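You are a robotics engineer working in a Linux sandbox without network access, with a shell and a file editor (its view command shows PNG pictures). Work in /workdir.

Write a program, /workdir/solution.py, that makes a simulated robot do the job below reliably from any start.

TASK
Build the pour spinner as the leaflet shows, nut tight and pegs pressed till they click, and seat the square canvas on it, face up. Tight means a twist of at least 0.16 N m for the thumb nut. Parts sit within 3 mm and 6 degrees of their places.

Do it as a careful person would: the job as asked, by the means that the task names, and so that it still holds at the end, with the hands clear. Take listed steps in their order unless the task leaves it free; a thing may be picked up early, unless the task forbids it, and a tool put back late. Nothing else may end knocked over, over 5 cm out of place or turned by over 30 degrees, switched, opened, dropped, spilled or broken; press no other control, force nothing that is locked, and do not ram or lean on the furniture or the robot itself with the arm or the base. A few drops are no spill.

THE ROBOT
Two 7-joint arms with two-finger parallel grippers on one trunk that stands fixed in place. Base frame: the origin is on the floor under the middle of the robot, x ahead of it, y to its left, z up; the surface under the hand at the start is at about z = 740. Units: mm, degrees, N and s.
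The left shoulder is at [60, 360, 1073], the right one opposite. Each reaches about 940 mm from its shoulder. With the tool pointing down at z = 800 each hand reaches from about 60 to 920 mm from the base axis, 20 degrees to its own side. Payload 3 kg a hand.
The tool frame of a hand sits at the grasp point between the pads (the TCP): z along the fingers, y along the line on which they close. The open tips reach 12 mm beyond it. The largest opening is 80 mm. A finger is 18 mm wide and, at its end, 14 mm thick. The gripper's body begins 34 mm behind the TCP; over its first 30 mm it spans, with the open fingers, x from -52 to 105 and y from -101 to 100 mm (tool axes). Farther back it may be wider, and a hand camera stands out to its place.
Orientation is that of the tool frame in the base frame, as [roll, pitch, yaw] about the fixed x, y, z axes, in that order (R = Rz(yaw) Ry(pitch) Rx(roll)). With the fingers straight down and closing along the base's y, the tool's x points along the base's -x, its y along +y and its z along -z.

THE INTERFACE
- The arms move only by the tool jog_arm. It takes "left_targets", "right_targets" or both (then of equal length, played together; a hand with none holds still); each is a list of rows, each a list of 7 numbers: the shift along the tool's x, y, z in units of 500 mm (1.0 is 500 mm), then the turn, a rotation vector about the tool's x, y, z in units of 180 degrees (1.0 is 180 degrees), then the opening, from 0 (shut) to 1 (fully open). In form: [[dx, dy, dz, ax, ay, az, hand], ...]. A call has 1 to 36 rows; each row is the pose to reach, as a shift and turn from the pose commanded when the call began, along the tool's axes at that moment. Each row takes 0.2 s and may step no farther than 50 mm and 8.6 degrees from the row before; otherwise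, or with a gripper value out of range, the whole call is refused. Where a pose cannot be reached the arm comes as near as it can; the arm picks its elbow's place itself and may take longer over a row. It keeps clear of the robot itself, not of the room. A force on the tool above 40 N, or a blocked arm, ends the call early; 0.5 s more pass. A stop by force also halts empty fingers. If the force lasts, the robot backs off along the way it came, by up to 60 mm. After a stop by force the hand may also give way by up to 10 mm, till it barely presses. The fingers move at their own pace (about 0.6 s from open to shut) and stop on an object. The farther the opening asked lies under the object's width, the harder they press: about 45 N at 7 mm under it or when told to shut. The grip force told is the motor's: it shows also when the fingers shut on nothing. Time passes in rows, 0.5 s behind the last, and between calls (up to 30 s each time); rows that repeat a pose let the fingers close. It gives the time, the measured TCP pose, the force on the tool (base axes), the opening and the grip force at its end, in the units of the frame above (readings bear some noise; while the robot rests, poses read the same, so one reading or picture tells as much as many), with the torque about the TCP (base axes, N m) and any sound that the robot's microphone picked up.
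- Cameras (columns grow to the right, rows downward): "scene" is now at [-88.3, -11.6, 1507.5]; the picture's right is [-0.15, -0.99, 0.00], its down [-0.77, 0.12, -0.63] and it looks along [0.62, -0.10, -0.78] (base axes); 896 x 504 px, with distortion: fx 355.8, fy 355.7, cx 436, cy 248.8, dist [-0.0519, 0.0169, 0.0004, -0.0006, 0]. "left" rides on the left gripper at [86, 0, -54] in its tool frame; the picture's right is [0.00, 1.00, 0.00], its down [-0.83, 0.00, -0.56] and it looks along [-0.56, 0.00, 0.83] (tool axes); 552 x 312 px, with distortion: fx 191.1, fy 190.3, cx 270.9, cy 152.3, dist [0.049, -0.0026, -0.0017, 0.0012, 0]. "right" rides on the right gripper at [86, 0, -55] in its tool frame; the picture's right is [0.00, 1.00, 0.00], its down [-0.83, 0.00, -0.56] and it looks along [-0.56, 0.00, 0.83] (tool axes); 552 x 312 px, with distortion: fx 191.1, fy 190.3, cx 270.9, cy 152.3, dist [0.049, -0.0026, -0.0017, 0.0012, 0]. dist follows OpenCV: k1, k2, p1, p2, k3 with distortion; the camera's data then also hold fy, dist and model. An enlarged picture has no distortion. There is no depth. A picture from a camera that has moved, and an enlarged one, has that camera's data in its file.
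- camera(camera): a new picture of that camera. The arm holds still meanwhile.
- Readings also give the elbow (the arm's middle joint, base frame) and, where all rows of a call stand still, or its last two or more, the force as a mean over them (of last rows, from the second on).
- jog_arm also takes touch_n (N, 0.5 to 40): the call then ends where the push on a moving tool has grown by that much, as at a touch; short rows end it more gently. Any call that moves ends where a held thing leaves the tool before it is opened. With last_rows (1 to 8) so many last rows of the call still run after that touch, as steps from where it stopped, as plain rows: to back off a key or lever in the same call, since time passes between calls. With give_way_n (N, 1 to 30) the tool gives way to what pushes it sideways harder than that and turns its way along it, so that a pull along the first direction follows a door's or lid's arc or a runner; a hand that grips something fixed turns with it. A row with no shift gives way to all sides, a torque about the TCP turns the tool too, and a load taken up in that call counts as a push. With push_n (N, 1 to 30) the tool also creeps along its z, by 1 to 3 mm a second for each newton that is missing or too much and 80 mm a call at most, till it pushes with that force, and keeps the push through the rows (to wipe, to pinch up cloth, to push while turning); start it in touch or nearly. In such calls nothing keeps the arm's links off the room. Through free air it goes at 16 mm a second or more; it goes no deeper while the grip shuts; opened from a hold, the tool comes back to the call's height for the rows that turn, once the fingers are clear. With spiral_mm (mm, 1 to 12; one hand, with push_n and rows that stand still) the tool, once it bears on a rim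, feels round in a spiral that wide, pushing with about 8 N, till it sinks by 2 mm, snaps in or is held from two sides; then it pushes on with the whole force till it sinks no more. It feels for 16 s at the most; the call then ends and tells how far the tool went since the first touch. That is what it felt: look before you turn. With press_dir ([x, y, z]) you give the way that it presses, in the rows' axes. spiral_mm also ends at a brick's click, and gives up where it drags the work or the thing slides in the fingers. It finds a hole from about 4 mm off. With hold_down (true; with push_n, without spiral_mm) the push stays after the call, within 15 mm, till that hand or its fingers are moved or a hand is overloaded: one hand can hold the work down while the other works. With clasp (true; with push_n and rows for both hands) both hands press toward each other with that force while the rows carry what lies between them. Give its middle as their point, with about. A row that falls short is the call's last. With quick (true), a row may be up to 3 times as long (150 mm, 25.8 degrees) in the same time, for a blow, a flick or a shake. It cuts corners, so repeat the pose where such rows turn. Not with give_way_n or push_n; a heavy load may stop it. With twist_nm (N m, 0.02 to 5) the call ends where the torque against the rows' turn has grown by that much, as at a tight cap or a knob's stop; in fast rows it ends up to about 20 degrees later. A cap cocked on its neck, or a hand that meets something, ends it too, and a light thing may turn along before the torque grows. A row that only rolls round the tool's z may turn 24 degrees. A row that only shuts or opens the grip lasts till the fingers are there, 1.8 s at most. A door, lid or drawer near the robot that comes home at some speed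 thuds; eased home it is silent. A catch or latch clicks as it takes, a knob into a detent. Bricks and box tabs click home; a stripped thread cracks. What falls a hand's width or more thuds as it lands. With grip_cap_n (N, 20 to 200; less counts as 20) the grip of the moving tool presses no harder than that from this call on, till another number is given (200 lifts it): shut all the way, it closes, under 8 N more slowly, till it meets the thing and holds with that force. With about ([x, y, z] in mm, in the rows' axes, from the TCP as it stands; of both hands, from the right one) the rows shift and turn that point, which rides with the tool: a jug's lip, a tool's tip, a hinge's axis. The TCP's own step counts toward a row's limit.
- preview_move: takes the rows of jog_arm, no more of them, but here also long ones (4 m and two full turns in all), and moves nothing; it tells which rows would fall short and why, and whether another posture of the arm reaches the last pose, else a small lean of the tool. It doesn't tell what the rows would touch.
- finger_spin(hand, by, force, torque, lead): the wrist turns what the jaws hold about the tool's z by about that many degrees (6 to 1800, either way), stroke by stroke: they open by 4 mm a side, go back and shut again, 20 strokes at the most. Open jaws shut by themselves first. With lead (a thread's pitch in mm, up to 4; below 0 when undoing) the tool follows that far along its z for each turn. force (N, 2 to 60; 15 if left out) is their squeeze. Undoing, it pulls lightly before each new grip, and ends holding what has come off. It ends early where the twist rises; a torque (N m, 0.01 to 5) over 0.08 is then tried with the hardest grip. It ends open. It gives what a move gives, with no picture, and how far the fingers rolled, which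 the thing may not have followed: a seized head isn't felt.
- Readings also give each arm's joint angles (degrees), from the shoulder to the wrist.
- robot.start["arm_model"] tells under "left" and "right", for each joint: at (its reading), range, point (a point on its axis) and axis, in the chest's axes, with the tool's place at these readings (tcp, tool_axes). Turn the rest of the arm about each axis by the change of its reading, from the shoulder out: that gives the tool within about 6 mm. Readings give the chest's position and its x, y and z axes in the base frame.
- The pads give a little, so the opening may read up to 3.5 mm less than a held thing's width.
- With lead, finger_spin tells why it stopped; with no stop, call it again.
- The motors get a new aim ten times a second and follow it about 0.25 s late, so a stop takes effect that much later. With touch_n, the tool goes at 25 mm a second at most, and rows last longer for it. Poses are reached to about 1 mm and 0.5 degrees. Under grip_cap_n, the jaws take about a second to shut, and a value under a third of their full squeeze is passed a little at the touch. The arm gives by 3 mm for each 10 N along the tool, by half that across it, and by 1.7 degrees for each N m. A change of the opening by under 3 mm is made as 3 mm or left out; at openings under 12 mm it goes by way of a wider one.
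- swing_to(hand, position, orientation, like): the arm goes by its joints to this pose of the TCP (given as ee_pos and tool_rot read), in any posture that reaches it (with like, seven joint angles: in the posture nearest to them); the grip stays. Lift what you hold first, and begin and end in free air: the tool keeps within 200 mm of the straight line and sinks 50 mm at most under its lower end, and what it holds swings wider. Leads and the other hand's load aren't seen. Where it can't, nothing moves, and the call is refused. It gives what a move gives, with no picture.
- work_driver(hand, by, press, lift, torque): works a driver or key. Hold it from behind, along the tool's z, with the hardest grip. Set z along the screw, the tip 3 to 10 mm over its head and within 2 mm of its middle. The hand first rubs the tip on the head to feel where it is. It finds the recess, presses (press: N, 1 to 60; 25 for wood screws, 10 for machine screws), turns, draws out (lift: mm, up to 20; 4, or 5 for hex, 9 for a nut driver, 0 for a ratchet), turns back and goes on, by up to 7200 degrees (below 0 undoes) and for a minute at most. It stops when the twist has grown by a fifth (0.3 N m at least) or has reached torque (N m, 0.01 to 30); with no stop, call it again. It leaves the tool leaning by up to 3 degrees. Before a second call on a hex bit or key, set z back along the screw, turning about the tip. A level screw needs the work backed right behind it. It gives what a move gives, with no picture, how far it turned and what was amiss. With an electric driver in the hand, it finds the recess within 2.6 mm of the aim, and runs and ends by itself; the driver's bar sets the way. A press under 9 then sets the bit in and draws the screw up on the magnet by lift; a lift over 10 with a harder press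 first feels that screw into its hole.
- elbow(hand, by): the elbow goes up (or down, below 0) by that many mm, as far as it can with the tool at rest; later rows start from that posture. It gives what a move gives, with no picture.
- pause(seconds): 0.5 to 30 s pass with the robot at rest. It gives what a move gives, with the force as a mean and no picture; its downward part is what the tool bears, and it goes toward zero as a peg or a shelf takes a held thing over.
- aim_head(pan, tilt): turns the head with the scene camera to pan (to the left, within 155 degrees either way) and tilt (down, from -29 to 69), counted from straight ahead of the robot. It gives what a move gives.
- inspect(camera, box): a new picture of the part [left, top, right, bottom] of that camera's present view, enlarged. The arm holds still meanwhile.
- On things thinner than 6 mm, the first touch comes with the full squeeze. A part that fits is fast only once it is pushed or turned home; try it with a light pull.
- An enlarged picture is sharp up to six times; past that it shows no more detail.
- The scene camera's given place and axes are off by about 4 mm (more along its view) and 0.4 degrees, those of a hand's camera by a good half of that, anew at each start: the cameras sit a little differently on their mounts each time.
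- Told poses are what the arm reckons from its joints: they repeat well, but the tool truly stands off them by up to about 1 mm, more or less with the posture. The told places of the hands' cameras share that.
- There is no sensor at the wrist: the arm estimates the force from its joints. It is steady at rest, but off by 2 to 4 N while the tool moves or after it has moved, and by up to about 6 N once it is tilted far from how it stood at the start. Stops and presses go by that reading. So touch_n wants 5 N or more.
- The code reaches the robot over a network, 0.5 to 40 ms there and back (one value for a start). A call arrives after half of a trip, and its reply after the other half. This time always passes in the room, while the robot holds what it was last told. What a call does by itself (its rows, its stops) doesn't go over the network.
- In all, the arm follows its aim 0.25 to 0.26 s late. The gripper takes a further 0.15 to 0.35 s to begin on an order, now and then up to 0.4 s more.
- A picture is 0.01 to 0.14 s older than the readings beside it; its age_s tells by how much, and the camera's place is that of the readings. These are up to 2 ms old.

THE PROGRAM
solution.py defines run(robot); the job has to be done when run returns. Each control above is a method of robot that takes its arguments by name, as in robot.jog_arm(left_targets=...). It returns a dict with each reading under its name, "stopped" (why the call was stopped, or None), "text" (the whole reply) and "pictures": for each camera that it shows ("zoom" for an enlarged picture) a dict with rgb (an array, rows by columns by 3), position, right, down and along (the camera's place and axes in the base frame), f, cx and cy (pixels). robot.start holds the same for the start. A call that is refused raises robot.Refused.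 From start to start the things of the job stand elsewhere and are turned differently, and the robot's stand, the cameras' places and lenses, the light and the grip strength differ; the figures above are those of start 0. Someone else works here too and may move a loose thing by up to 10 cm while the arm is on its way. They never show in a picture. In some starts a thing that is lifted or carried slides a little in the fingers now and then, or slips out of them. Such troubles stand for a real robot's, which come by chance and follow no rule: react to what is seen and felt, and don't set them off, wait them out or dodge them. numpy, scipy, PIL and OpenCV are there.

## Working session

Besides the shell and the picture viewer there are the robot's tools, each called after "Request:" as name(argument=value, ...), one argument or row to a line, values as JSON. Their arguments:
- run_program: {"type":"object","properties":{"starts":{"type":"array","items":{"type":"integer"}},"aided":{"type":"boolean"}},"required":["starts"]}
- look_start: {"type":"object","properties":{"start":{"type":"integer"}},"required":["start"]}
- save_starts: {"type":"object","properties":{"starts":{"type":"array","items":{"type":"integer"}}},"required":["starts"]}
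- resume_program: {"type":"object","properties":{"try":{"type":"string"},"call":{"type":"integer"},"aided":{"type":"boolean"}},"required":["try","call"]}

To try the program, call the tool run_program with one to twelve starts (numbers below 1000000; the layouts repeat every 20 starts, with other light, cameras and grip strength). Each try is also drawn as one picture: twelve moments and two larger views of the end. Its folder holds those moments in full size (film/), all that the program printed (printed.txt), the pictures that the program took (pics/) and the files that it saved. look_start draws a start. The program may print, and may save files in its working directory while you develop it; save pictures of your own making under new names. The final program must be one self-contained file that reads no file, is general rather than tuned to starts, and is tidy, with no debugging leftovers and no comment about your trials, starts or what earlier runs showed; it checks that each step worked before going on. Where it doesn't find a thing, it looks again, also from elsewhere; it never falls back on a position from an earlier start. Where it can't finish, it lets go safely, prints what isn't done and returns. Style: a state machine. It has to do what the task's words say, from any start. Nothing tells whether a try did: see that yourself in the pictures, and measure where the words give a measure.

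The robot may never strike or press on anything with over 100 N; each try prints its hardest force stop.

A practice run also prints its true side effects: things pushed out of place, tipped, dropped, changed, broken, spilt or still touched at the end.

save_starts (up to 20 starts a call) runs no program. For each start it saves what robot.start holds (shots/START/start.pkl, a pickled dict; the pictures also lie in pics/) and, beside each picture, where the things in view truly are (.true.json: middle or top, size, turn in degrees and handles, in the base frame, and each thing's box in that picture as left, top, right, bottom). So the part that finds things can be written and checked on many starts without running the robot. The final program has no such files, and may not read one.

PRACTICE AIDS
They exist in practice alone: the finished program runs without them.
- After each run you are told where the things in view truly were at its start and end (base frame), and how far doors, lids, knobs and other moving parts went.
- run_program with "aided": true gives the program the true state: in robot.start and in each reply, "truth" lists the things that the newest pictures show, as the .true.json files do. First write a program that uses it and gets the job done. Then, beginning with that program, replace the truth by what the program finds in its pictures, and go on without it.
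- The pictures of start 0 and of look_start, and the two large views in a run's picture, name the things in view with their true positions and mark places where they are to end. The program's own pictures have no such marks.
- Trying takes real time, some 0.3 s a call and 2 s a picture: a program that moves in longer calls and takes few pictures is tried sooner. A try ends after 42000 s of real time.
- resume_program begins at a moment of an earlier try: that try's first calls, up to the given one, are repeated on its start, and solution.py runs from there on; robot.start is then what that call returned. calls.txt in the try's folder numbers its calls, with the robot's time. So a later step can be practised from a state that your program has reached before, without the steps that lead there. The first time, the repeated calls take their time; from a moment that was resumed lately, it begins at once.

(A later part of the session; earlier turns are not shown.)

```bash
cd /workdir && cat src/30_kin.py src/40_view.py src/45_fit.py src/46_bulk.py
```

```text
# ------------------------------------------------------------------ kinematics

STRETCHED_ELBOW, TURNED_WRIST = 32.0, 115.0


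class Chain:
    """The joints of one arm, from the robot's arm model."""

    def __init__(self, model, chest):
        self.zero = vec(*model["at"])
        self.low, self.high = np.array(model["range"], float).T
        self.points = chest(model["point"])
        self.axes = unit(model["axis"]) @ chest.R.T
        self.tool = chest @ Pose(model["tcp"], turn(turn_of(np.array(model["tool_axes"]).T)))
        self.shoulder = self.points[0]

    def forward(self, q):
        """The tool's pose, and a point and the axis of each joint."""
        R, p = np.eye(3), np.zeros(3)
        points, axes = np.empty((7, 3)), np.empty((7, 3))
        for k, (point, axis) in enumerate(zip(self.points, self.axes)):
            points[k], axes[k] = R @ point + p, R @ axis
            R = R @ turn(axis * (q[k] - self.zero[k]))
            p = points[k] - R @ point
        return Pose(p, R) @ self.tool, points, axes

    def slack(self, q):
        """Degrees left to the nearest joint end, to a stretched elbow or to a wrist that turns over."""
        return float(min((q - self.low).min(), (self.high - q).min(), q[3] - STRETCHED_ELBOW, TURNED_WRIST - abs(q[4])))

    def easy_yaw(self, point):
        """The yaw of the hand, over a point, that leaves its last joint in the middle of its range."""
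        return bearing(point - self.shoulder) + np.sign(self.axes[6, 2]) * (self.low[6] + self.high[6]) / 2

    def attitude(self, pose):
        """The hand's yaw, counted as its last joint can take it, and its lean as a rotation vector."""
        lean, easy = turn_onto(-UP, pose.R[:, 2]), self.easy_yaw(pose.p)
        return easy + wrap(hand_yaw(pose) - easy), turn_of(lean)

    def sweep(self, start, goal, step=30.0, swing=7.5):
        """Poses along a straight move that turns the way in which the wrist can."""
        (yaw, lean), (last_yaw, last_lean) = self.attitude(start), self.attitude(goal)
        count = max(1, norm(goal.p - start.p) / step, math.hypot(last_yaw - yaw, norm(last_lean - lean)) / swing)
        return [Pose(start.p + (goal.p - start.p) * share,
                     turn(lean + (last_lean - lean) * share) @ fingers_down(yaw + (last_yaw - yaw) * share))
                for share in np.linspace(0, 1, math.ceil(count) + 1)]

    def solve(self, pose, q, rounds=30):
        """The posture near q that reaches the pose, or None."""
        q = np.array(q, float)
        for _ in range(rounds):
            tool, points, axes = self.forward(q)
            spin = cv2.Rodrigues(pose.R @ tool.R.T)[0].ravel()
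            error = np.concatenate([(pose.p - tool.p) / 300, spin])
            if norm(error) < 1e-3:
                return q
            J = np.vstack([np.cross(axes, tool.p - points).T / 300, axes.T])
            step = np.degrees(J.T @ np.linalg.solve(J @ J.T + 1e-3 * np.eye(6), error))
            q = np.clip(q + step * min(1, 20 / np.abs(step).max()), self.low, self.high)
        return None

    def follow(self, q, *goals):
        """The postures along moves from goal to goal, or None where one falls short."""
        postures = [q]
        for start, goal in zip((self.forward(q)[0],) + goals, goals):
            for pose in self.sweep(start, goal, 80, 18)[1:]:
                postures.append(self.solve(pose, postures[-1], 12))
                if postures[-1] is None:
                    return None
        return postures[1:]

# ------------------------------------------------------------------ pictures

COLOURS = {
    "bench": lambda green, red, light: (np.abs(green) < 0.055) & (red > -0.13) & (red < 0.2),
    "lit": lambda green, red, light: light > -0.55,
    "base": lambda green, red, light: (green < -0.055) & (np.abs(red) < 0.35) & (light < -0.3),
    "ring": lambda green, red, light: (abs(green + 0.135) < 0.085) & (abs(red - 0.155) < 0.145),
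    "hub": lambda green, red, light: (abs(green + 0.155) < 0.095) & (abs(red + 0.075) < 0.125),
    "blue arm": lambda green, red, light: red < -0.55,
    "orange arm": lambda green, red, light: (red > 0.75) & (green > -0.28 * red) & (green < 0.06 * red),
    "nut": lambda green, red, light: (red > 0.4) & (green > 0.07 * red),
    "peg": lambda green, red, light: (red > 0.45) & (green < -0.33 * red),
    "canvas": lambda green, red, light: (green < -0.055) & (np.abs(red - 0.1) < 0.15) & (light > -0.25),
}
GREY_KINDS = ("ring", "hub", "canvas")


def camera_pose(picture):
    axes = np.column_stack([picture["right"], picture["down"], picture["along"]])
    return Pose(picture["position"], turn(turn_of(axes)))


class View:
    """A picture with its camera; cover is a shape, in the base frame, that blocks part of the sight."""

    def __init__(self, picture, pose=None, bench_tint=None, cover=None):
        self.picture = picture
        self.rgb = np.asarray(picture["rgb"])
        self.height, self.width = self.rgb.shape[:2]
        self.pose = pose or camera_pose(picture)
        self.bench_tint = bench_tint
        self.cover = cover or Shape()
        self.masks = {}

    def project(self, points):
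        q = self.pose.inv()(points)
        depth = np.maximum(q[..., 2], 1e-3)
        x, y = (q[..., 0] / depth).clip(-2.5, 2.5), (q[..., 1] / depth).clip(-2.5, 2.5)
        if self.picture.get("dist") is not None:
            k1, k2, p1, p2, k3 = self.picture["dist"]
            r2 = np.minimum(x * x + y * y, 4)
            gain = 1 + r2 * (k1 + r2 * (k2 + r2 * k3))
            x, y = (x * gain + 2 * p1 * x * y + p2 * (r2 + 2 * x * x),
                    y * gain + p1 * (r2 + 2 * y * y) + 2 * p2 * x * y)
        f = self.picture["f"]
        return np.stack([x * f + self.picture["cx"], y * self.picture.get("fy", f) + self.picture["cy"]], -1)

    def inside(self, uv, border=2):
        u, v = uv[..., 0], uv[..., 1]
        return (u >= border) & (v >= border) & (u < self.width - 1 - border) & (v < self.height - 1 - border)

    def scale(self, point):
        """Pixels per mm at a point."""
        return self.picture["f"] / max(self.pose.inv()(point)[2], 20)

    def box(self, points, margin):
        """The box to enlarge so as to show the points with a margin in mm."""
        uv = self.project(points).clip(0, (self.width, self.height))
        size = vec(self.width, self.height)
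        extent = np.ptp(uv, axis=0) + 2 * margin * self.scale(np.mean(points, axis=0))
        half = size * np.clip((extent / size).max(), 1 / 6, 0.95) / 2
        middle = np.clip((uv.min(0) + uv.max(0)) / 2, half, size - half)
        return [int(value) for value in (*(middle - half), *(middle + half))]

    @staticmethod
    def sample(image, uv):
        return cv2.remap(image, uv.astype(np.float32), None, cv2.INTER_LINEAR, borderMode=cv2.BORDER_REPLICATE)

    @cached_property
    def smooth(self):
        return cv2.GaussianBlur(self.rgb.astype(np.float32), (0, 0), 0.9)

    @cached_property
    def grain(self):
        """The change of colour per pixel below which an edge is taken for noise."""
        slope = np.linalg.norm(self.smooth[::3, 2:] - self.smooth[::3, :-2], axis=2) / 2
        return max(1.5, 2.0 * float(np.median(slope)))

    @cached_property
    def tint(self):
        """Per pixel: green against magenta, red against blue, and the log of the brightness."""
        r, g, b = np.moveaxis(np.log(self.smooth + 8), -1, 0)
        return np.dstack([g - (r + b) / 2, r - b, (r + g + b) / 3])

    def mask(self, kind):
        """The pixels that have the colour of a kind of thing, judged against the bench's colour."""
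        if kind not in self.masks:
            self.masks[kind] = np.uint8(COLOURS[kind](*np.moveaxis(self.tint - self.bench_tint, -1, 0)))
        return self.masks[kind]

    def shows(self, kind, points):
        """Which of the points have the colour of a kind of thing in the picture."""
        uv = self.project(points)
        shown = self.inside(uv)
        columns, rows = np.round(uv * shown[:, None]).astype(int).T
        return shown & (self.mask(kind)[rows, columns] > 0)

    def sees(self, points):
        return self.inside(self.project(points), 4) & ~self.cover.hides(points, self.pose.p, -0.8)

    def on_plane(self, uv, z):
        """Where the ray through a pixel meets the height z."""
        f = self.picture["f"]
        lens = np.array([[f, 0, self.picture["cx"]], [0, self.picture.get("fy", f), self.picture["cy"]], [0, 0, 1]])
        dist = self.picture.get("dist")
        x, y = cv2.undistortPoints(vec(*uv)[None, None], lens, None if dist is None else vec(*dist)).ravel()
        ray = self.pose.R @ vec(x, y, 1)
        return self.pose.p + ray * (z - self.pose.p[2]) / min(ray[2], -1e-3)

    def plan(self, image, points):
        """The image laid out over a grid of points, and which of them the picture covers."""
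        uv = self.project(points)
        return self.sample(image.astype(np.float32), uv), self.inside(uv)

    def silhouette(self, shape, pose, corner, zoom, size):
        """The shape's filled outline in a window of the picture."""
        image = np.zeros((size, size), np.uint8)
        uv = np.round((self.project(pose(shape.corners)) - corner) * zoom * 16).astype(np.int32)
        for hull in np.split(uv, np.cumsum([len(corners) for corners in shape.hulls])[:-1]):
            cv2.fillConvexPoly(image, cv2.convexHull(hull), 1, shift=4)
        return image


# ------------------------------------------------------------------ fitting shapes to pictures

Fit = namedtuple("Fit", "pose score edges", defaults=[1])

# How far a fit may stray from its guess: mm along and degrees about three axes.
ON_SUPPORT = (20, 20, 0.3, 0.01, 0.01, 20)
ROUND_ON_SUPPORT = (20, 20, 0.3, 0.01, 0.01, 0.01)
ANYWHERE = (20, 20, 20, 20, 20, 20)
UNTURNED = (20, 20, 20, 0.01, 0.01, 0.01)
ON_PIN = (0.5, 0.5, 5, 1, 1, 10)


def match_edges(shape, pose, view, reach):
    """Pairs the shape's visible edges with edges in the picture, within reach mm.

    Gives for each sample its place, the direction across the edge, the pixels
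    per mm, the miss in pixels and whether an edge was found at all.
    """
    points, tangents = shape.outline(pose.inv()(view.pose.p))
    points, tangents = pose(points), tangents @ pose.R.T
    shown = view.sees(points)
    points, tangents = points[shown], tangents[shown]
    if not len(points):
        return points, points, np.zeros(0), np.zeros(0), np.zeros(0, bool)
    uv = view.project(points)
    along = unit(view.project(points + 0.05 * tangents) - uv)
    normal = along[:, ::-1] * (-1, 1)
    across = unit(np.cross(points - view.pose.p, tangents))
    scale = np.sum((view.project(points + 0.05 * across) - uv) * normal, axis=1) / 0.05

    span = max(3, round(reach * float(np.median(np.abs(scale)))))
    steps = np.arange(-span - 2, span + 3)
    lines = uv[:, None] + steps[None, :, None] * normal[:, None]
    profile = sum(view.sample(view.smooth, lines + slide * along[:, None]) for slide in (-2, 0, 2)) / 3
    slope = np.linalg.norm(profile[:, 2:] - profile[:, :-2], axis=2) / 2
    before, here, after = slope[:, :-2], slope[:, 1:-1], slope[:, 2:]
    peak = (here >= before) & (here > after) & (here > view.grain)
    offset = steps[2:-2] + 0.5 * (before - after) / np.minimum(before - 2 * here + after, -1e-6)
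    merit = peak * np.sqrt(here) * np.exp(-1.5 * (steps[2:-2] / span) ** 2)
    best = np.arange(len(points)), merit.argmax(1)
    return points, across, scale, offset[best], peak[best]


def refine(shape, guess, views, freedom, axes=np.eye(3), reach=3.0):
    """Moves a guessed pose till the shape's edges lie on those of the pictures.

    The score is the share of its visible edges that then do.
    """
    pose, strayed, stiffness = guess, np.zeros(6), 1 / vec(*freedom) ** 2
    for reach in [reach] + list(np.geomspace(reach, 0.4, 6)):
        points, across, scale, miss, found = map(
            np.concatenate, zip(*(match_edges(shape, pose, view, reach) for view in views)))
        if found.sum() < 20:
            return Fit(guess, 0.0)
        pivot = pose(shape.middle)
        J = np.hstack([across @ axes, np.radians(np.cross(points - pivot, across) @ axes)]) * scale[:, None]
        J, miss, scale = J[found], miss[found], np.abs(scale[found])
        step = np.zeros(6)
        for _ in range(6):
            weight = 1 / (1 + ((miss - J @ step) / np.maximum(reach * scale / 3, 1)) ** 2) ** 2
            weight /= (3 + reach * scale) ** 2
            step = np.linalg.solve(J.T @ (J * weight[:, None]) + np.diag(stiffness),
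                                   J.T @ (weight * miss) - stiffness * strayed)
        strayed += step
        pose = pose.turned(turn(axes @ step[3:]), pivot).shifted(axes @ step[:3])
    on_edge = np.abs(miss - J @ step) < np.maximum(0.35 * scale, 1.2)
    return Fit(pose, float(on_edge.sum() / len(found)), len(found))


def best_fit(fits):
    """Among fits that score alike, the one that accounts for more edges wins."""
    return max(fits, key=lambda fit: fit.score + 0.15 * math.log(fit.edges), default=Fit(None, 0.0))


def refine_any(shape, guesses, views, freedom, enough=1.0, **options):
    """The best fit from several guesses. One that scores enough ends the search."""
    fits = []
    for guess in guesses:
        fits.append(refine(shape, guess, views, freedom, **options))
        if fits[-1].score > enough:
            break
    return best_fit(fits)


def around(pose, spread):
    return [pose.shifted((*by, 0)) for by in product((0, -spread, spread), repeat=2)]


def colour_hits(view, kind, pose):
    """For each point of a part that is in sight, whether it shows in the part's colour."""
    points = pose(SHAPES[kind].cloud)
    points = points[view.sees(points)]
    return np.any([view.shows(kind, points + view.pose.R @ (*by, 0)) for by in product((-1.5, 1.5), repeat=2)], axis=0)


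def colour_share(view, kind, pose):
    hits = colour_hits(view, kind, pose)
    return float(hits.sum() / max(len(hits), 10))


def resting_turns(kind):
    """The ways in which a part can lie on a flat top."""
    flips = {
        "ring": [((0, 0, 0), 1), ((0, 90, 0), 180)],
        "nut": [((0, 0, 0), 1), ((0, 90, 0), 360), ((0, 180, 0), 1)],
        "peg": [((0, 0, 0), 1), ((0, 90, 0), 360), ((0, 138, 0), 360)],
        "hub": [((0, 0, 0), 90), ((0, 90, 0), 360), ((0, 180, 0), 90)],
    }.get(kind, [((0, 0, 0), 180), ((90, 0, 0), 360), ((133, 0, 0), 360)])
    step = 4 if kind in ARMS else 10
    return [[turn(UP * yaw) @ turn(flip) for yaw in range(0, period, step)] for flip, period in flips]


def centroid(mask):
    return vec(columns.mean(), rows.mean()) if len(rows) else vec(*mask.shape) / 2


def guess_from_blob(view, kind, blob, support):
    """Resting poses whose outlines cover a blob best, as fits scored by their overlap."""
    shape, size = SHAPES[kind], 96
    middle = centroid(blob)
    zoom = size / (2.4 * np.linalg.norm(np.argwhere(blob)[:, ::-1] - middle, axis=1).max())
    corner = middle - size / 2 / zoom
    window = cv2.warpAffine(blob, np.array([[zoom, 0, -corner[0] * zoom], [0, zoom, -corner[1] * zoom]]), (size, size))
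    guesses = []
    for turns in resting_turns(kind):
        height = support - ((shape.corners - shape.middle) @ turns[0][2]).min()
        fits = []
        for R in turns:
            aim = middle
            for _ in range(2):
                pose = Pose(view.on_plane(aim, height) - R @ shape.middle, R)
                drawn = view.silhouette(shape, pose, corner, zoom, size)
                aim = aim + (size / 2 - centroid(drawn)) / zoom
            fits.append(Fit(pose, np.sum(drawn & window) / max(np.sum(drawn | window), 1)))
        guesses += [fit for k, fit in enumerate(fits)
                    if fit.score >= max(fits[k - 1].score, fits[(k + 1) % len(fits)].score)]
    return sorted(guesses, key=lambda fit: -fit.score)[:8]


def blobs(view, kind, support):
    """Outlines of the patches in a part's colour. Grey ones are also taken without what is as dark as the base."""
    scale = view.scale(view.on_plane((view.width / 2, view.height / 2), support))
    for mask in [view.mask(kind)] + [view.mask(kind) & view.mask("lit")] * (kind in GREY_KINDS):
        for operation, mm in ((cv2.MORPH_CLOSE, 1.0), (cv2.MORPH_OPEN, 1.5)):
            side = 2 * max(1, round(mm * scale)) + 1
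            mask = cv2.morphologyEx(mask, operation, cv2.getStructuringElement(cv2.MORPH_ELLIPSE, (side, side)))
        yield from cv2.findContours(mask, cv2.RETR_EXTERNAL, cv2.CHAIN_APPROX_SIMPLE)[0]


def find_parts(view, kind, support, wanted):
    """All parts of a kind that lie on the height support in a picture, at places that wanted accepts."""
    shape, found = SHAPES[kind], []
    extent = np.sort(np.ptp(shape.corners, axis=0))
    for contour in blobs(view, kind, support):
        place = view.on_plane(contour[:, 0].mean(0), support + extent[0] / 2)
        area = cv2.contourArea(contour) / view.scale(place) ** 2
        if not (wanted(place) and 0.4 * extent[0] < area / extent[2] < 2.5 * extent[1]):
            continue
        blob = cv2.drawContours(np.zeros((view.height, view.width), np.uint8), [contour], 0, 1, -1)
        guesses = guess_from_blob(view, kind, blob, support)
        fits = []
        for guess in guesses:
            if guess.score > max(0.6, guesses[0].score - 0.12):
                fit = refine(shape, guess.pose, [view], ON_SUPPORT)
                fits.append(fit._replace(score=(fit.score + guess.score) / 2))
        found.append(best_fit(fits))
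    return sorted((fit for fit in found if fit.score > 0.6), key=lambda fit: -fit.score)


PLAN_START, PLAN_END, PLAN_CELL = vec(200, -760), vec(1100, 560), 4.0


def plan_grid(z, cell=PLAN_CELL):
    """Points over the part of the bench that the arms work on."""
    x, y = np.meshgrid(*(np.arange(start, end, cell) for start, end in zip(PLAN_START, PLAN_END)), indexing="ij")
    return np.dstack([x, y, np.full(x.shape, float(z))])


def match_footprint(inner, outer, grid, depth, yaws):
    """Where a flat footprint is best filled by the plan inner and bordered by the plan outer.

    depth(x, y) tells how far outside the footprint a point lies.
    """
    x, y = np.mgrid[-60:61, -60:61] * PLAN_CELL
    fits = []
    for yaw in yaws:
        cosine, sine, _ = heading(yaw)
        outside = depth(x * cosine + y * sine, y * cosine - x * sine)
        core, rim = ((outside > low) & (outside < high) for low, high in ((-30, 0), (0, 14)))
        score = sum(cv2.filter2D(image, -1, kernel / kernel.sum(), borderType=cv2.BORDER_CONSTANT)
                    for image, kernel in ((inner, core), (outer, rim))) / 2
        fits.append(Fit(level(grid.reshape(-1, 3)[score.argmax()], yaw), float(score.max())))
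    return best_fit(fits)


def find_flat(view, kind, foot):
    """The base or the canvas in a wide picture, standing on the height foot."""
    top, depth, yaws = {
        "base": (DISC_RIM, lambda x, y: np.hypot(x, y) - 71, [0]),
        "canvas": (CANVAS_THICKNESS, lambda x, y: np.maximum(abs(x), abs(y)) - CANVAS_HALF - 2, range(-45, 45, 3)),
    }[kind]
    grid = plan_grid(foot + top / 2)
    inner, outer = (np.multiply(*view.plan(view.mask(name), grid)) for name in (kind, "bench"))
    match = match_footprint(inner, outer, grid, depth, yaws)
    fit = refine_any(SHAPES[kind], around(match.pose.at_height(foot), 8), [view], ON_SUPPORT, reach=6)
    return Fit(fit.pose, match.score)


def carve_heights(views, bench):
    """Over each cell of the plan, the lowest height at which some picture sees through to the bench."""
    grid = plan_grid(bench)
    heights = np.full(grid.shape[:2], 270.0, np.float32)
    for view in views:
        bare = cv2.morphologyEx(view.mask("bench"), cv2.MORPH_OPEN, np.ones((3, 3), np.uint8))
        for height in range(0, 270, 6):
            free, shown = view.plan(bare, grid + UP * height)
            heights[shown & (free > 0.5) & (heights > height)] = height
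    return heights


def find_leaflet(heights, base):
    """The leaflet that stands behind the base, from the bench that it hides."""
    grid = plan_grid(base.p[2])
    behind = (grid[..., 0] > base.p[0] + 100) & (grid[..., 0] < base.p[0] + 260)
    behind &= np.abs(grid[..., 1] - base.p[1]) < 340
    hidden, bare = (np.float32(behind & cells) for cells in (heights > 0, heights == 0))
    return match_footprint(hidden, bare, grid, lambda x, y: np.where(x < 50, np.maximum(-x, abs(y) - 210), 99),
                           range(-10, 11))



class Bulk:
    """Where, in a box of space, several pictures agree on a part's colour. It finds a part however it lies.

    A picture speaks against the cells through which it sees the bare bench, and says
    nothing where it looks at the shape lookalikes.
    """

    def __init__(self, views, kind, lookalikes, low, high, cell):
        self.views, self.shape, self.low, self.cell = views, SHAPES[kind], low, cell
        self.grid = np.stack(np.meshgrid(*(np.arange(*ends, cell) for ends in zip(low, high)), indexing="ij"), -1)
        points = self.grid.reshape(-1, 3)
        votes = np.zeros(len(points))
        for view in views:
            eye, coloured = view.pose.p, view.shows(kind, points)
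            if kind in GREY_KINDS:
                coloured &= view.shows("lit", points)
            hits = points[coloured]
            coloured[coloured] = view.sees(hits) & ~lookalikes.hides(3 * hits - 2 * eye, eye, -3)
            votes += coloured - 2.0 * view.shows("bench", points)
        self.votes = votes.reshape(self.grid.shape[:3])

    def clumps(self, possible):
        """The middles of the clumps that could be the part, the likeliest first."""
        agreed = self.votes >= 2
        agreed[agreed] = possible(self.grid[agreed])
        labels, _ = ndimage.label(agreed)
        labels, points, weights = labels[agreed], self.grid[agreed], (self.votes[agreed] - 1) ** 2
        totals = np.bincount(labels, weights, minlength=1)
        return [np.average(points[labels == label], 0, weights[labels == label])
                for label in np.argsort(-totals) if totals[label] * self.cell ** 3 > 60 * self.shape.radius]

    def fillings(self, middle, count=300):
        """Poses near a point in which the part fills the bulk, the best first."""
        random, shape = np.random.default_rng(0), self.shape
        field = ndimage.gaussian_filter(self.votes.clip(-2, None), 1.0)
        points = random.choice(shape.cloud, 150) - shape.middle
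        places, merits = np.tile(middle, (count, 1)), np.full(count, -math.inf)
        turns = Rotation.from_quat(random.normal(size=(count, 4))).as_matrix()
        for spread in np.geomspace(0.5, 0.02, 80):
            new_places = places + random.normal(size=(count, 3)) * spread * shape.radius / 2
            new_turns = Rotation.from_rotvec(random.normal(size=(count, 3)) * spread).as_matrix() @ turns
            cells = (points @ new_turns.transpose(0, 2, 1) + new_places[:, None] - self.low) / self.cell
            new_merits = ndimage.map_coordinates(field, np.moveaxis(cells, -1, 0), order=1, cval=-2).mean(1)
            better = new_merits > merits
            places[better], turns[better], merits[better] = new_places[better], new_turns[better], new_merits[better]
        return [Pose(places[k] - turns[k] @ shape.middle, turns[k]) for k in np.argsort(-merits)]

    def fit(self, middle):
        fit = refine_any(self.shape, self.fillings(middle)[:40], self.views, ANYWHERE, reach=2 * self.cell)
        return refine_any(self.shape, around(fit.pose, 2 * self.cell), self.views, ANYWHERE)
```

```bash
cd /workdir && cat src/50_arm.py src/55_bench.py
```

```text
# ------------------------------------------------------------------ the robot

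BENCH_GUESS, WIDE_OPEN = 740.0, 80.0


class Trouble(Exception):
    """A step did not work out."""


class Eye:
    """A camera. It learns the bench's colour from its first wide picture."""

    def __init__(self, robot, name):
        self.robot, self.name = robot, name
        self.lens = robot.start["pictures"][name]
        self.bench_tint = None

    def look_wide(self):
        self.lens = self.robot.camera(camera=self.name)["pictures"][self.name]
        view = self.view_of(self.lens)
        if self.bench_tint is None:
            tints, shown = view.plan(view.tint, plan_grid(BENCH_GUESS)[25:125, 70:270])
            self.bench_tint = view.bench_tint = np.median(tints[shown], axis=0)
        return view

    def look_at(self, points, margin):
        box = View(self.lens, self.camera).box(points, margin)
        return self.view_of(self.robot.inspect(camera=self.name, box=box)["pictures"]["zoom"])


class Head(Eye):
    def __init__(self, robot):
        super().__init__(robot, "scene")
        self.correction = Pose()

    @property
    def camera(self):
        return self.correction @ camera_pose(self.lens)

    def view_of(self, picture):
        return View(picture, self.correction @ camera_pose(picture), self.bench_tint)

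    def agree(self, seen, known):
        """Corrects the camera's place by a thing whose pose a hand has measured."""
        self.correction = known @ seen.inv() @ self.correction


class Arm(Eye):
    """One arm with its gripper and camera. Its aim is the pose last commanded, its pose the one measured."""

    def __init__(self, robot, name):
        super().__init__(robot, name)
        chest = Pose(robot.start["chest position"], turn(turn_of(np.transpose(robot.start["chest axes"]))))
        self.chain = Chain(robot.start["arm_model"][name], chest)
        self.held_width, self.heard = None, ""
        self.read(robot.start)
        self.aim, self.opening = self.pose, WIDE_OPEN
        self.mount = self.pose.inv() @ camera_pose(self.lens)
        self.calibrated = False
        self.parking = Pose(self.chain.shoulder * (1, 1.4, 1) + (330, 0, 0), fingers_down(0))

    def read(self, reply):
        position, angles, force, moment, joints, self.width = (
            reply[f"{self.name}_{key}"] for key in ("ee_pos", "tool_rot", "ft_force", "moment", "joint angles", "width"))
        self.pose = Pose(position, Rotation.from_euler("xyz", angles, degrees=True).as_matrix())
        self.force, self.moment, self.joints = vec(*force), vec(*moment), vec(*joints)
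        self.stopped, self.fell_short = reply["stopped"], "out of reach" in reply["text"]
        self.heard += reply["text"]

    def command(self, control, **arguments):
        """Runs one of the robot's own routines on this arm."""
        reply = getattr(self.robot, control)(hand=self.name, **arguments)
        self.read(reply)
        self.aim = self.pose
        return reply

    def jog(self, poses, openings=None, **options):
        openings = [self.opening] * len(poses) if openings is None else openings
        steps = [self.aim.inv() @ pose for pose in poses]
        rows = [[float(value) for value in (*step.p / 500, *turn_of(step.R) / 180, opening / WIDE_OPEN)]
                for step, opening in zip(steps, openings)]
        self.read(self.robot.jog_arm(**{f"{self.name}_targets": rows}, **options))
        self.aim = self.pose if self.stopped or self.fell_short else poses[-1]
        self.opening = openings[-1]
        if self.held_width and (self.width < self.held_width - 8 or "left the tool" in (self.stopped or "")):
            self.held_width = None
            raise Trouble("the part slipped out of the fingers")

    def follow(self, path, step, swing=8.0, **options):
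        """Goes straight through poses, step mm or swing degrees a row, till the end or a stop."""
        poses = [self.aim]
        for pose in path:
            last = poses[-1]
            distance, angle = last.gap(pose)
            count = max(1, math.ceil(max(distance / step, angle / swing)))
            poses += [last.toward(pose, k / count) for k in range(1, count + 1)]
        batch = []
        for pose, following in zip(poses[1:], poses[2:] + [None]):
            batch.append(pose)
            if following is None or len(batch) == 36 or self.aim.gap(following)[1] > 120:
                self.jog(batch, **options)
                batch = []
                if self.stopped:
                    break

    def move(self, *path, step=40.0):
        self.follow(path, step)
        if self.stopped or self.pose.gap(path[-1])[0] > 10:
            raise Trouble(f"the {self.name} arm did not get through: {self.stopped or 'out of reach'}")

    def feel(self, *path, step=3.0, force=6):
        """Moves gently till it touches something. Tells how far from the end that was."""
        self.follow(path, step, swing=2.0, touch_n=force)
        return self.pose.gap(path[-1])[0]

    def home_in(self, pose, point, tolerance):
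        """Comes straight down onto a pose. The joints stick, so a miss at a point of the tool takes a new approach."""
        aim = pose
        self.move(aim.raised(6), step=10)
        for _ in range(4):
            self.jog([aim.raised(rise) for rise in (6, 6, 5, 4, 3, 2, 1, 0, 0)])
            miss = (pose(point) - self.pose(point)) * (1, 1, 0)
            if norm(miss) < tolerance:
                break
            aim = aim.shifted(0.8 * miss)

    def rub(self, radius):
        """Bears lightly on a rim and circles outward, so that the held part catches in its hole."""
        start = self.aim.raised(-1.5)
        self.jog([start.shifted(radius * share * heading(1200 * share)) for share in np.linspace(0, 1, 36)])
        self.jog([Pose(self.pose.p, start.R)])

    def spin(self, degrees, **options):
        """Turns a nut stroke by stroke, and comes back with open fingers.

        Tells how far the fingers rolled, and whether the twist stopped them.
        """
        start, wrist, self.held_width = self.pose, self.joints[6], None
        reply = self.command("finger_spin", by=degrees, lead=math.copysign(THREAD_PITCH, degrees), **options)
        self.opening = round(self.width)
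        if self.stopped and "twist" not in self.stopped:
            raise Trouble(f"the nut cannot be turned: {self.stopped}")
        axis = self.chain.forward(self.joints)[2][6]
        self.move(*(self.aim.turned(turn(axis * angle)) for angle in np.linspace(0, wrist - self.joints[6], 5)))
        self.move(start.at_height(min(self.aim.p[2], start.p[2])))
        return reply["fingers rolled"], bool(reply["stopped"])

    def grip(self, narrowest, widest):
        self.jog([self.aim], [0])
        if not narrowest < self.width < widest:
            raise Trouble("the fingers did not close on the part")
        self.held_width = self.width

    def open(self, opening, rows=1):
        openings = np.linspace(min(self.width, opening), opening, rows + 1)[1:].clip(0, WIDE_OPEN)
        self.held_width = None
        self.jog([self.aim] * rows, openings)

    def settle(self):
        """Comes to rest in free air, where the measured pose tells what is commanded."""
        self.read(self.robot.pause(seconds=0.5))
        distance, angle = self.aim.gap(self.pose)
        self.aim = self.aim.toward(self.pose, 1.0 if distance > 1.5 or angle > 0.6 else 0.6)

    def straighten(self):
        """High over the bench: returns to the arm's natural posture if it has drifted from it."""
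        natural = self.chain.follow(self.chain.zero, self.aim)
        if natural and np.abs(natural[-1] - self.joints).max() > 25:
            self.command("swing_to", position=self.aim.p.tolist(), like=natural[-1].tolist(),
                         orientation=Rotation.from_matrix(self.aim.R).as_euler("xyz", degrees=True).tolist())

    @property
    def camera(self):
        return self.pose @ self.mount

    def view_of(self, picture):
        self.pose = Pose(self.pose.p, camera_pose(picture).R @ self.mount.R.T)
        fingers = Shape()
        for box in finger_boxes(self.width):
            fingers.block(*box, edges="")
        return View(picture, self.camera, self.bench_tint, Shape().add(fingers, self.pose))

    def calibrate(self):
        """Corrects the camera's place on the hand by where it sees the finger pads."""
        pads = pads_shape(self.width)
        view = View(self.look_at(self.pose(pads.points), 10).picture, self.mount)
        fit = refine_any(pads, map(Pose, product((0, -5, 5), repeat=3)), [view], UNTURNED, enough=0.9)
        if fit.score > 0.8:
            self.mount, self.calibrated = fit.pose.inv() @ self.mount, True


# ------------------------------------------------------------------ what stands on the bench

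TERRAIN_CELL = PLAN_CELL / 2

# What it costs a plan to have no more than so many mm of room round the hand.
ROOM_COSTS = {22: 0.0, 14: 0.5, 8: 2.0, 4: 6.0, 2: 14.0}


class Thing:
    """A stray part lies askew or in a tight place, and has to be laid out in the open before it is fitted."""

    def __init__(self, kind, pose, stray=False):
        self.kind, self.shape, self.pose, self.stray = kind, SHAPES[kind], pose, stray

    @property
    def corners(self):
        return self.pose(self.shape.corners)

    @property
    def middle(self):
        return self.pose(self.shape.middle)


def shape_of(things, frame=Pose()):
    """Several things as one shape in a frame."""
    shape = Shape()
    for thing in things:
        shape.add(thing.shape, frame.inv() @ thing.pose)
    return shape


def cells_of(points):
    last = (PLAN_END - PLAN_START) / TERRAIN_CELL - 1
    return np.clip(np.round((points[:, :2] - PLAN_START) / TERRAIN_CELL), 0, last).astype(np.int32)


def widen(heights, margin):
    side = 2 * round(margin / TERRAIN_CELL) + 1
    return cv2.dilate(heights, cv2.getStructuringElement(cv2.MORPH_ELLIPSE, (side, side)))


def heights_with(heights, things):
    for thing in things:
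        for corners in map(thing.pose, thing.shape.hulls):
            outline = cv2.convexHull(np.ascontiguousarray(cells_of(corners)[:, ::-1]))
            heights = np.maximum(heights, cv2.fillConvexPoly(np.zeros_like(heights), outline, corners[:, 2].max()))
    return heights


class Terrain:
    """A map of the heights to keep above."""

    def __init__(self, heights):
        self.widened = {0: heights}

    def lift(self, points, margin):
        """How far the points must rise to be over all that lies within margin mm of them."""
        if margin not in self.widened:
            self.widened[margin] = widen(self.widened[0], margin)
        return float((self.widened[margin][tuple(cells_of(points).T)] - points[:, 2]).max())

    def crowding(self, points):
        return next((cost for margin, cost in ROOM_COSTS.items() if self.lift(points, margin) <= 0), math.inf)


class Bench:
    """The base, the parts fitted to it, the loose parts and all else that is in the way."""

    def __init__(self, base):
        self.base, self.rest, self.leaflet = Thing("base", base), None, None
        self.z = base.p[2]
        self.grid = plan_grid(self.z, TERRAIN_CELL)
        self.clutter = np.float32(self.grid[..., 2])
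        self.fitted, self.loose = [], []

    @property
    def fixtures(self):
        return [thing for thing in (self.base, self.rest) if thing]

    @property
    def cross(self):
        return [thing for thing in self.fitted if thing.kind in ARMS]

    def stock(self, kind):
        return [thing for thing in self.loose if thing.kind == kind]

    def set_clutter(self, carved):
        """Keeps those carved heights that no known thing accounts for, and adds the leaflet's slope."""
        heights = cv2.resize(carved, self.clutter.shape[::-1], interpolation=cv2.INTER_NEAREST)
        known = widen(heights_with(np.zeros_like(heights), self.fixtures + self.loose), 14) > 0
        heights[self.grid[..., 0] < self.base.pose.p[0] - 270] = 0
        count, labels = cv2.connectedComponents(np.uint8(heights > 0))
        explained, unexplained = (np.bincount(labels[(heights > 20) & cells], minlength=count)
                                  for cells in (known, ~known))
        foreign = unexplained > np.maximum(40, 0.3 * explained)
        heights = np.where(foreign[labels] & ~known, np.maximum(heights, 25), 0)
        depth, across, _ = np.moveaxis(self.leaflet.pose.inv()(self.grid), -1, 0)
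        heights[(depth > -12) & (np.abs(across) < LEAFLET_HALF_WIDTH + 20)] = 0
        board = (depth > -3) & (np.abs(across) < LEAFLET_HALF_WIDTH + 6)
        heights[board] = np.minimum(12 + depth[board] / math.tan(math.radians(LEAFLET_LEAN)), 270)
        self.clutter = np.float32(self.z + heights)

    def lookalikes(self, kind):
        """The known things that a picture could mistake for a loose part of a kind."""
        alike = [thing for thing in self.fitted if thing.kind == kind or {thing.kind, kind} <= set(GREY_KINDS)]
        return shape_of([self.leaflet] + alike + self.stock("canvas") * (kind in ("ring", "hub")))

    def vacant(self, points):
        """Which of the points no known thing takes up."""
        taken = shape_of(self.fixtures + self.fitted + self.loose).contains(points, 2)
        return ~taken & (points[:, 2] > self.z) & ~self.leaflet.shape.contains(self.leaflet.pose.inv()(points), 8)

    def move_base(self, place):
        by = (place - self.base.pose.p) * (1, 1, 0)
        for thing in [self.base] + self.fitted:
            thing.pose = thing.pose.shifted(by)

    def rides(self, thing):
        """Whether a loose part lies up on the spinner."""
        offset = thing.middle - self.base.pose.p
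        return thing.kind != "canvas" and offset[2] > SPINDLE_FOOT + 4 and norm(offset[:2]) < STUD_REACH + 15

    def spin(self, degrees):
        riders = [thing for thing in self.loose if self.rides(thing) and thing.middle[2] > self.z + SEATS["peg"]]
        for thing in self.fitted + riders:
            thing.pose = thing.pose.turned(turn(UP * degrees), self.base.pose.p)

    def terrain(self, without=None, also=()):
        things = [thing for thing in self.fixtures + self.fitted + self.loose if thing is not without]
        return Terrain(heights_with(self.clutter, things + list(also)))

    def ground(self, without):
        """The terrain less the cross and the canvas, under which a small part passes."""
        low = [thing for thing in self.loose if thing is not without and thing.kind != "canvas"]
        return Terrain(heights_with(self.clutter, self.fixtures + low))

    def room(self, terrain):
        """Over each cell, how far it is to the nearest thing; below zero within a thing."""
        free = terrain.widened[0] < self.z + 1
        return TERRAIN_CELL * (ndimage.distance_transform_edt(free) - ndimage.distance_transform_edt(~free))

    def free_spots(self, terrain, shoulder):
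        """The roomiest places, clear of the spinner, at a handy distance from a shoulder."""
        from_base, from_shoulder = (np.linalg.norm((self.grid - point)[..., :2], axis=2)
                                    for point in (self.base.pose.p, shoulder))
        merit = np.minimum(self.room(terrain), from_base - 125).clip(None, 85)
        merit -= 0.12 * np.abs(from_shoulder - 540) + 0.06 * from_base
        ahead = self.grid[..., 0] - self.base.pose.p[0]
        merit[(ahead < -290) | (ahead > 60)] = -math.inf
        spots = []
        for _ in range(7):
            spots.append(self.grid.reshape(-1, 3)[merit.argmax()])
            merit[np.linalg.norm(self.grid - spots[-1], axis=2) < 70] = -math.inf
        return spots
```

```bash
cd /workdir && cat src/58_plan.py
```

```text
# ------------------------------------------------------------------ choosing grasps

# A way to take a part. Release is where to set it down again, or None if it can be fitted as it is held.
Plan = namedtuple("Plan", "cost arm grasp width release")
Stroke = namedtuple("Stroke", "cost arm start end")

HOVER, PAD_MIDDLE, FINGERTIP, JAW_PLAY, SHALLOW_GRASP = 55.0, 3.0, 12.0, 11.0, 5.5
CAMERA_DOWN, CAMERA_UP = -32, 47
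PITCHES = [(0, pitch, 0) for pitch in (0, -12, 12, -24, 24, CAMERA_DOWN, 38, CAMERA_UP)]
ROLLS = [(roll, 0, 0) for roll in (-14, 14, -24, 24)]
GRIP_HEIGHTS = {"ring": 6.0, "nut": 7.0, "hub": 12.0, "peg": 11.0, "blue arm": 8.0, "orange arm": 8.0}
SELF_RIGHTING, ARM_ROLL = 21.0, 58.0
DETOUR_COST, HELPER_COST = 10.0, 3.0


def holds(part):
    """Where the pads can close on a part: a cost, the point and the hand's yaw."""
    pose, point = part.pose, part.pose(UP * GRIP_HEIGHTS[part.kind])
    if part.kind in ARMS:
        return [(cost, point + side * offset * pose.R[:, 0], bearing(side * pose.R[:, 0]))
                for side in (1, -1) for offset, cost in ((40, 0), (52, 1), (66, 3), (-40, 3), (-60, 5))]
    if 45 < pose.tilt < 155:
        ways = ((0, point, 0), (0, point, 180), (4, part.middle, 90), (4, part.middle, 270))
        return [(cost + abs(skew) / 8, place, bearing(pose.R[:, 2]) + spin + skew)
                for cost, place, spin in ways for skew in ((0, -22, 22) if part.stray else (0,))]
    return [(0, point, pose.yaw + spin) for spin in range(0, 360, 90 if part.kind == "hub" else 15)]


def clear_of_bench(tool, opening, z):
    return tool.raised(max(0.0, z + 1.8 - tool(hand_cloud(opening))[:, 2].min()))


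def twist_cost(arm, start, goal):
    yaw = arm.chain.attitude(goal)[0]
    return max(0.0, abs(yaw - arm.chain.easy_yaw(goal.p)) - 90) / 30 + abs(yaw - arm.chain.attitude(start)[0]) / 120


def reach_cost(arm, joints, tool, terrain):
    """What it costs to come down to a pose from a posture, and the posture that the arm then has."""
    postures = arm.chain.follow(joints, tool.raised(HOVER), tool)
    if postures is None:
        return math.inf, None
    _, points, axes = arm.chain.forward(postures[-1])
    wrist = points[5] + np.outer((-70, 0, 70), axes[5])
    slack = min(map(arm.chain.slack, postures[len(postures) // 3:]))
    if slack < 3 or max(terrain.lift(wrist - 62 * UP, 22), terrain.lift(wrist - 35 * UP, 56)) > 0:
        return math.inf, None
    return max(0.0, 20 - slack) / 4, postures[-1]


def cheapest(options, finish):
    """The best of options, each led by a cost to which finish(option) may only add."""
    best = None
    for option in sorted(options, key=lambda option: option[0]):
        if option[0] >= (math.inf if best is None else best[0] - 0.3):
            break
        finished = finish(option)
        if finished[0] < (math.inf if best is None else best[0]):
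            best = finished
    return best


class Planner:
    """Chooses how to take or push one part, and where to set it down if it cannot be fitted straight away."""

    def __init__(self, bench, part, fitter, also=()):
        self.bench, self.part, self.fitter = bench, part, fitter
        self.terrain = bench.terrain(part, also)

    @cached_property
    def spots(self):
        return self.bench.free_spots(self.terrain, self.fitter.chain.shoulder)

    def righting(self, grip):
        """The lean of the hand that stands a held part up, or lays an upturned one on its side, or None.

        It comes with the angle that is left for the part to fall through.
        """
        def tilt(lean):
            return (Pose(R=fingers_down(0) @ turn(lean)) @ grip).tilt

        if self.part.kind in ARMS and self.part.pose.tilt > 60:
            return min((tilt(lean), lean) for lean in ((-ARM_ROLL, 0, 0), (ARM_ROLL, 0, 0)))
        for goal in (0, 90) if self.part.pose.tilt > 120 else (0,):
            off, pitch = min((abs(tilt((0, pitch, 0)) - goal), pitch) for pitch in range(CAMERA_DOWN, CAMERA_UP + 1))
            if off < SELF_RIGHTING:
                return off, (0, pitch, 0)
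        return None

    def release(self, arm, joints, grasp, grip, width):
        """The cost of the best pose for setting the held part down, and that pose."""
        righting, options = self.righting(grip), []
        held = Pose(R=fingers_down(0) @ turn(righting[1])) if righting else grasp
        body = np.vstack([hand_cloud(width + 2 * JAW_PLAY), grip(self.part.shape.cloud)])
        for spin in range(0, 360, 20):
            tool = held.turned(turn(UP * spin))
            part = tool @ grip
            foot = vec(*part(self.part.shape.middle)[:2], part(self.part.shape.corners)[:, 2].min() - 0.3)
            tool = clear_of_bench(tool.shifted(-foot), width, 0)
            for rank, spot in enumerate(self.spots):
                pose = tool.shifted(spot)
                cost = 0.4 * rank + self.terrain.crowding(pose(body)) + twist_cost(arm, grasp, pose)
                if part.tilt > 45:
                    off = wrap(bearing(part.R[:, 2]) - bearing(self.fitter.chain.shoulder - spot))
                    cost += max(0.0, abs(off) - 40) / 10
                options.append((cost, pose))
        best = cheapest(options, lambda option: (option[0] + reach_cost(arm, joints, option[1], self.terrain)[0],
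                                                 option[1]))
        return best or (math.inf, None)

    def grasps(self):
        """The poses in which the hand has room to take the part: a cost, the pose, its lean and the width."""
        corners = self.part.corners
        floor = max(self.bench.z, corners[:, 2].min()) if self.part.stray else self.bench.z
        for (cost, point, yaw), lean in product(holds(self.part), PITCHES + ROLLS * self.part.stray):
            R, width = fingers_down(yaw) @ turn(lean), round(np.ptp(corners @ heading(yaw + 90)))
            deep = clear_of_bench(Pose(point - PAD_MIDDLE * R[:, 2], R), width + JAW_PLAY, floor)
            crowding, rise = min((self.terrain.crowding(deep.raised(rise)(hand_cloud(width + JAW_PLAY))) + rise, rise)
                                 for rise in (0, SHALLOW_GRASP))
            if crowding < math.inf and deep.raised(rise).inv()(point)[2] < FINGERTIP - 2:
                yield cost + crowding + abs(lean[0]) / 4, deep.raised(rise), norm(lean), width

    def plan(self, arms, shift, dislike):
        """The best plan, or None. With shift, the part is set down elsewhere in any case."""
        options, tilt = [], self.part.pose.tilt
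        for (cost, grasp, lean, width), arm in product(self.grasps(), arms):
            cost += dislike(grasp) + twist_cost(arm, arm.aim, grasp) + HELPER_COST * (arm is not self.fitter)
            direct = tilt < 4 and lean == 0 and arm is self.fitter and not shift
            righting = tilt > 45 and self.righting(grasp.inv() @ self.part.pose)
            if righting:
                cost += max(0.0, righting[0] - 11) / 6
            elif not direct:
                cost += DETOUR_COST + lean / 20
            options.append((cost, arm, grasp, width, direct))
        return cheapest(options, self.finish)

    def finish(self, option):
        cost, arm, grasp, width, direct = option
        strain, joints = reach_cost(arm, arm.joints, grasp, self.terrain)
        if direct or joints is None:
            return Plan(cost + strain, arm, grasp, width, None)
        further, release = self.release(arm, joints, grasp, grasp.inv() @ self.part.pose, width)
        return Plan(cost + strain + max(0.0, further - 2), arm, grasp, width, release)

    def pushes(self, way, length):
        """The poses from which the shut fingers have room to push the part along a way, each with a cost."""
        middle, corners, hand = self.part.middle, self.part.corners, hand_cloud(0)
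        top, across = corners[:, 2].max(), np.cross(UP, way)
        for yaw, lean in product(range(0, 360, 30), PITCHES + ROLLS):
            R = fingers_down(bearing(way) + yaw) @ turn(lean)
            start = clear_of_bench(Pose(middle - FINGERTIP / 2 * R[:, 2], R), 0, corners[:, 2].min() + 1)
            points = start(hand)
            in_lane = np.abs((points - middle) @ across) < np.ptp(corners @ across) / 2 + 2
            front = (points[in_lane & (points[:, 2] < top + 1)] @ way).max(initial=middle @ way)
            start = start.shifted(way * ((corners @ way).min() - front - 4))
            rise = max(0.0, *(self.terrain.lift(start.shifted(way * along)(hand), 2) + 1.5
                              for along in np.linspace(0, length + 4, 4)))
            if start(UP * FINGERTIP)[2] + rise < top - 4:
                yield rise / 3 + norm(lean) / 20 + abs(wrap(yaw, 90)) / 20, start.raised(rise)

    def stroke(self, arms, ways, length):
        """The best push, along one of the ways, that brings the part toward open bench; or None."""
        ground, room, options = self.bench.ground(self.part), self.bench.room(self.terrain), []
        for way in ways:
            if all(ground.lift(self.part.corners + way * along, 0) < 5 for along in np.linspace(12, length, 4)):
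                cramped = (80 - min(80, room[tuple(cells_of(np.array([self.part.middle + way * length]))[0])])) / 5
                options += [Stroke(cramped + cost + twist_cost(arm, arm.aim, start), arm, start,
                                   start.shifted(way * (length + 4)))
                            for (cost, start), arm in product(self.pushes(way, length), arms)]
        return cheapest(options, lambda stroke: stroke._replace(cost=stroke.cost + sum(
            reach_cost(stroke.arm, stroke.arm.joints, pose, self.terrain)[0] for pose in (stroke.start, stroke.end))))


# The canvas is pinched at its -x edge, with one finger under it. Hold is the hand's pose in the canvas's frame.
# The hand goes from beside that edge to where its lower finger is under it, and on to where it pinches.
Scoop = namedtuple("Scoop", "cost arm canvas hold beside under pinch", defaults=[None] * 3)


def edge_hold(along, flip):
    axes = np.array([[0.0, 0, 1], [1, 0, 0], [0, 1, 0]]) @ turn(UP * flip)
    return Pose((11 - CANVAS_HALF, along, CANVAS_THICKNESS / 2), axes)


def edges_of(canvas, arm):
    """The canvas's frame for each of its edges, with a cost. The handiest edge is on the arm's own side."""
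    frames = [canvas @ level((0, 0, 0), spin) for spin in range(0, 360, 90)]
    return [(abs(wrap(frame.yaw + 80 * np.sign(arm.chain.shoulder[1]))) / 15, frame) for frame in frames]


def plan_scoop(options, support, terrain):
    """The best of several ways to take the canvas off the points support, or to lay it on them.

    The hand is too deep to lie level with the canvas. So it dips as far as it has to,
    and the pinched canvas is tipped up about the far end of its support.
    """
    def finish(scoop):
        def dipped(pose, about, opening, sideways):
            hands = (pose.turned(turn(angle * canvas.R[:, 1]), canvas(about)) for angle in np.arange(3, 45, 0.5))
            return next((hand for hand in hands if all(
                terrain.lift(hand.shifted(by)(hand_cloud(opening)), 2) < -2.5 for by in (0, sideways))), None)

        arm, canvas, gap = scoop.arm, scoop.canvas, 4.0
        flat, back = canvas @ scoop.hold, -32 * canvas.R[:, 0]
        pivot = min(CANVAS_HALF, canvas.inv()(support)[:, 0].max())
        under = dipped(flat.shifted(canvas.R[:, 2] * ((WIDE_OPEN - CANVAS_THICKNESS) / 2 - gap)),
                       (5 - CANVAS_HALF, 0, -gap), WIDE_OPEN, back)
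        pinch = under and dipped(flat, (pivot, 0, 0), CANVAS_THICKNESS, 0)
        if pinch is None:
            return scoop._replace(cost=math.inf)
        strain = max(reach_cost(arm, arm.joints, pose, terrain)[0] for pose in (under.shifted(back), pinch))
        return scoop._replace(cost=scoop.cost + strain, beside=under.shifted(back), under=under, pinch=pinch)

    best = cheapest(options, finish)
    if best is None:
        raise Trouble("there is no room for the hand at the canvas")
    return best
```

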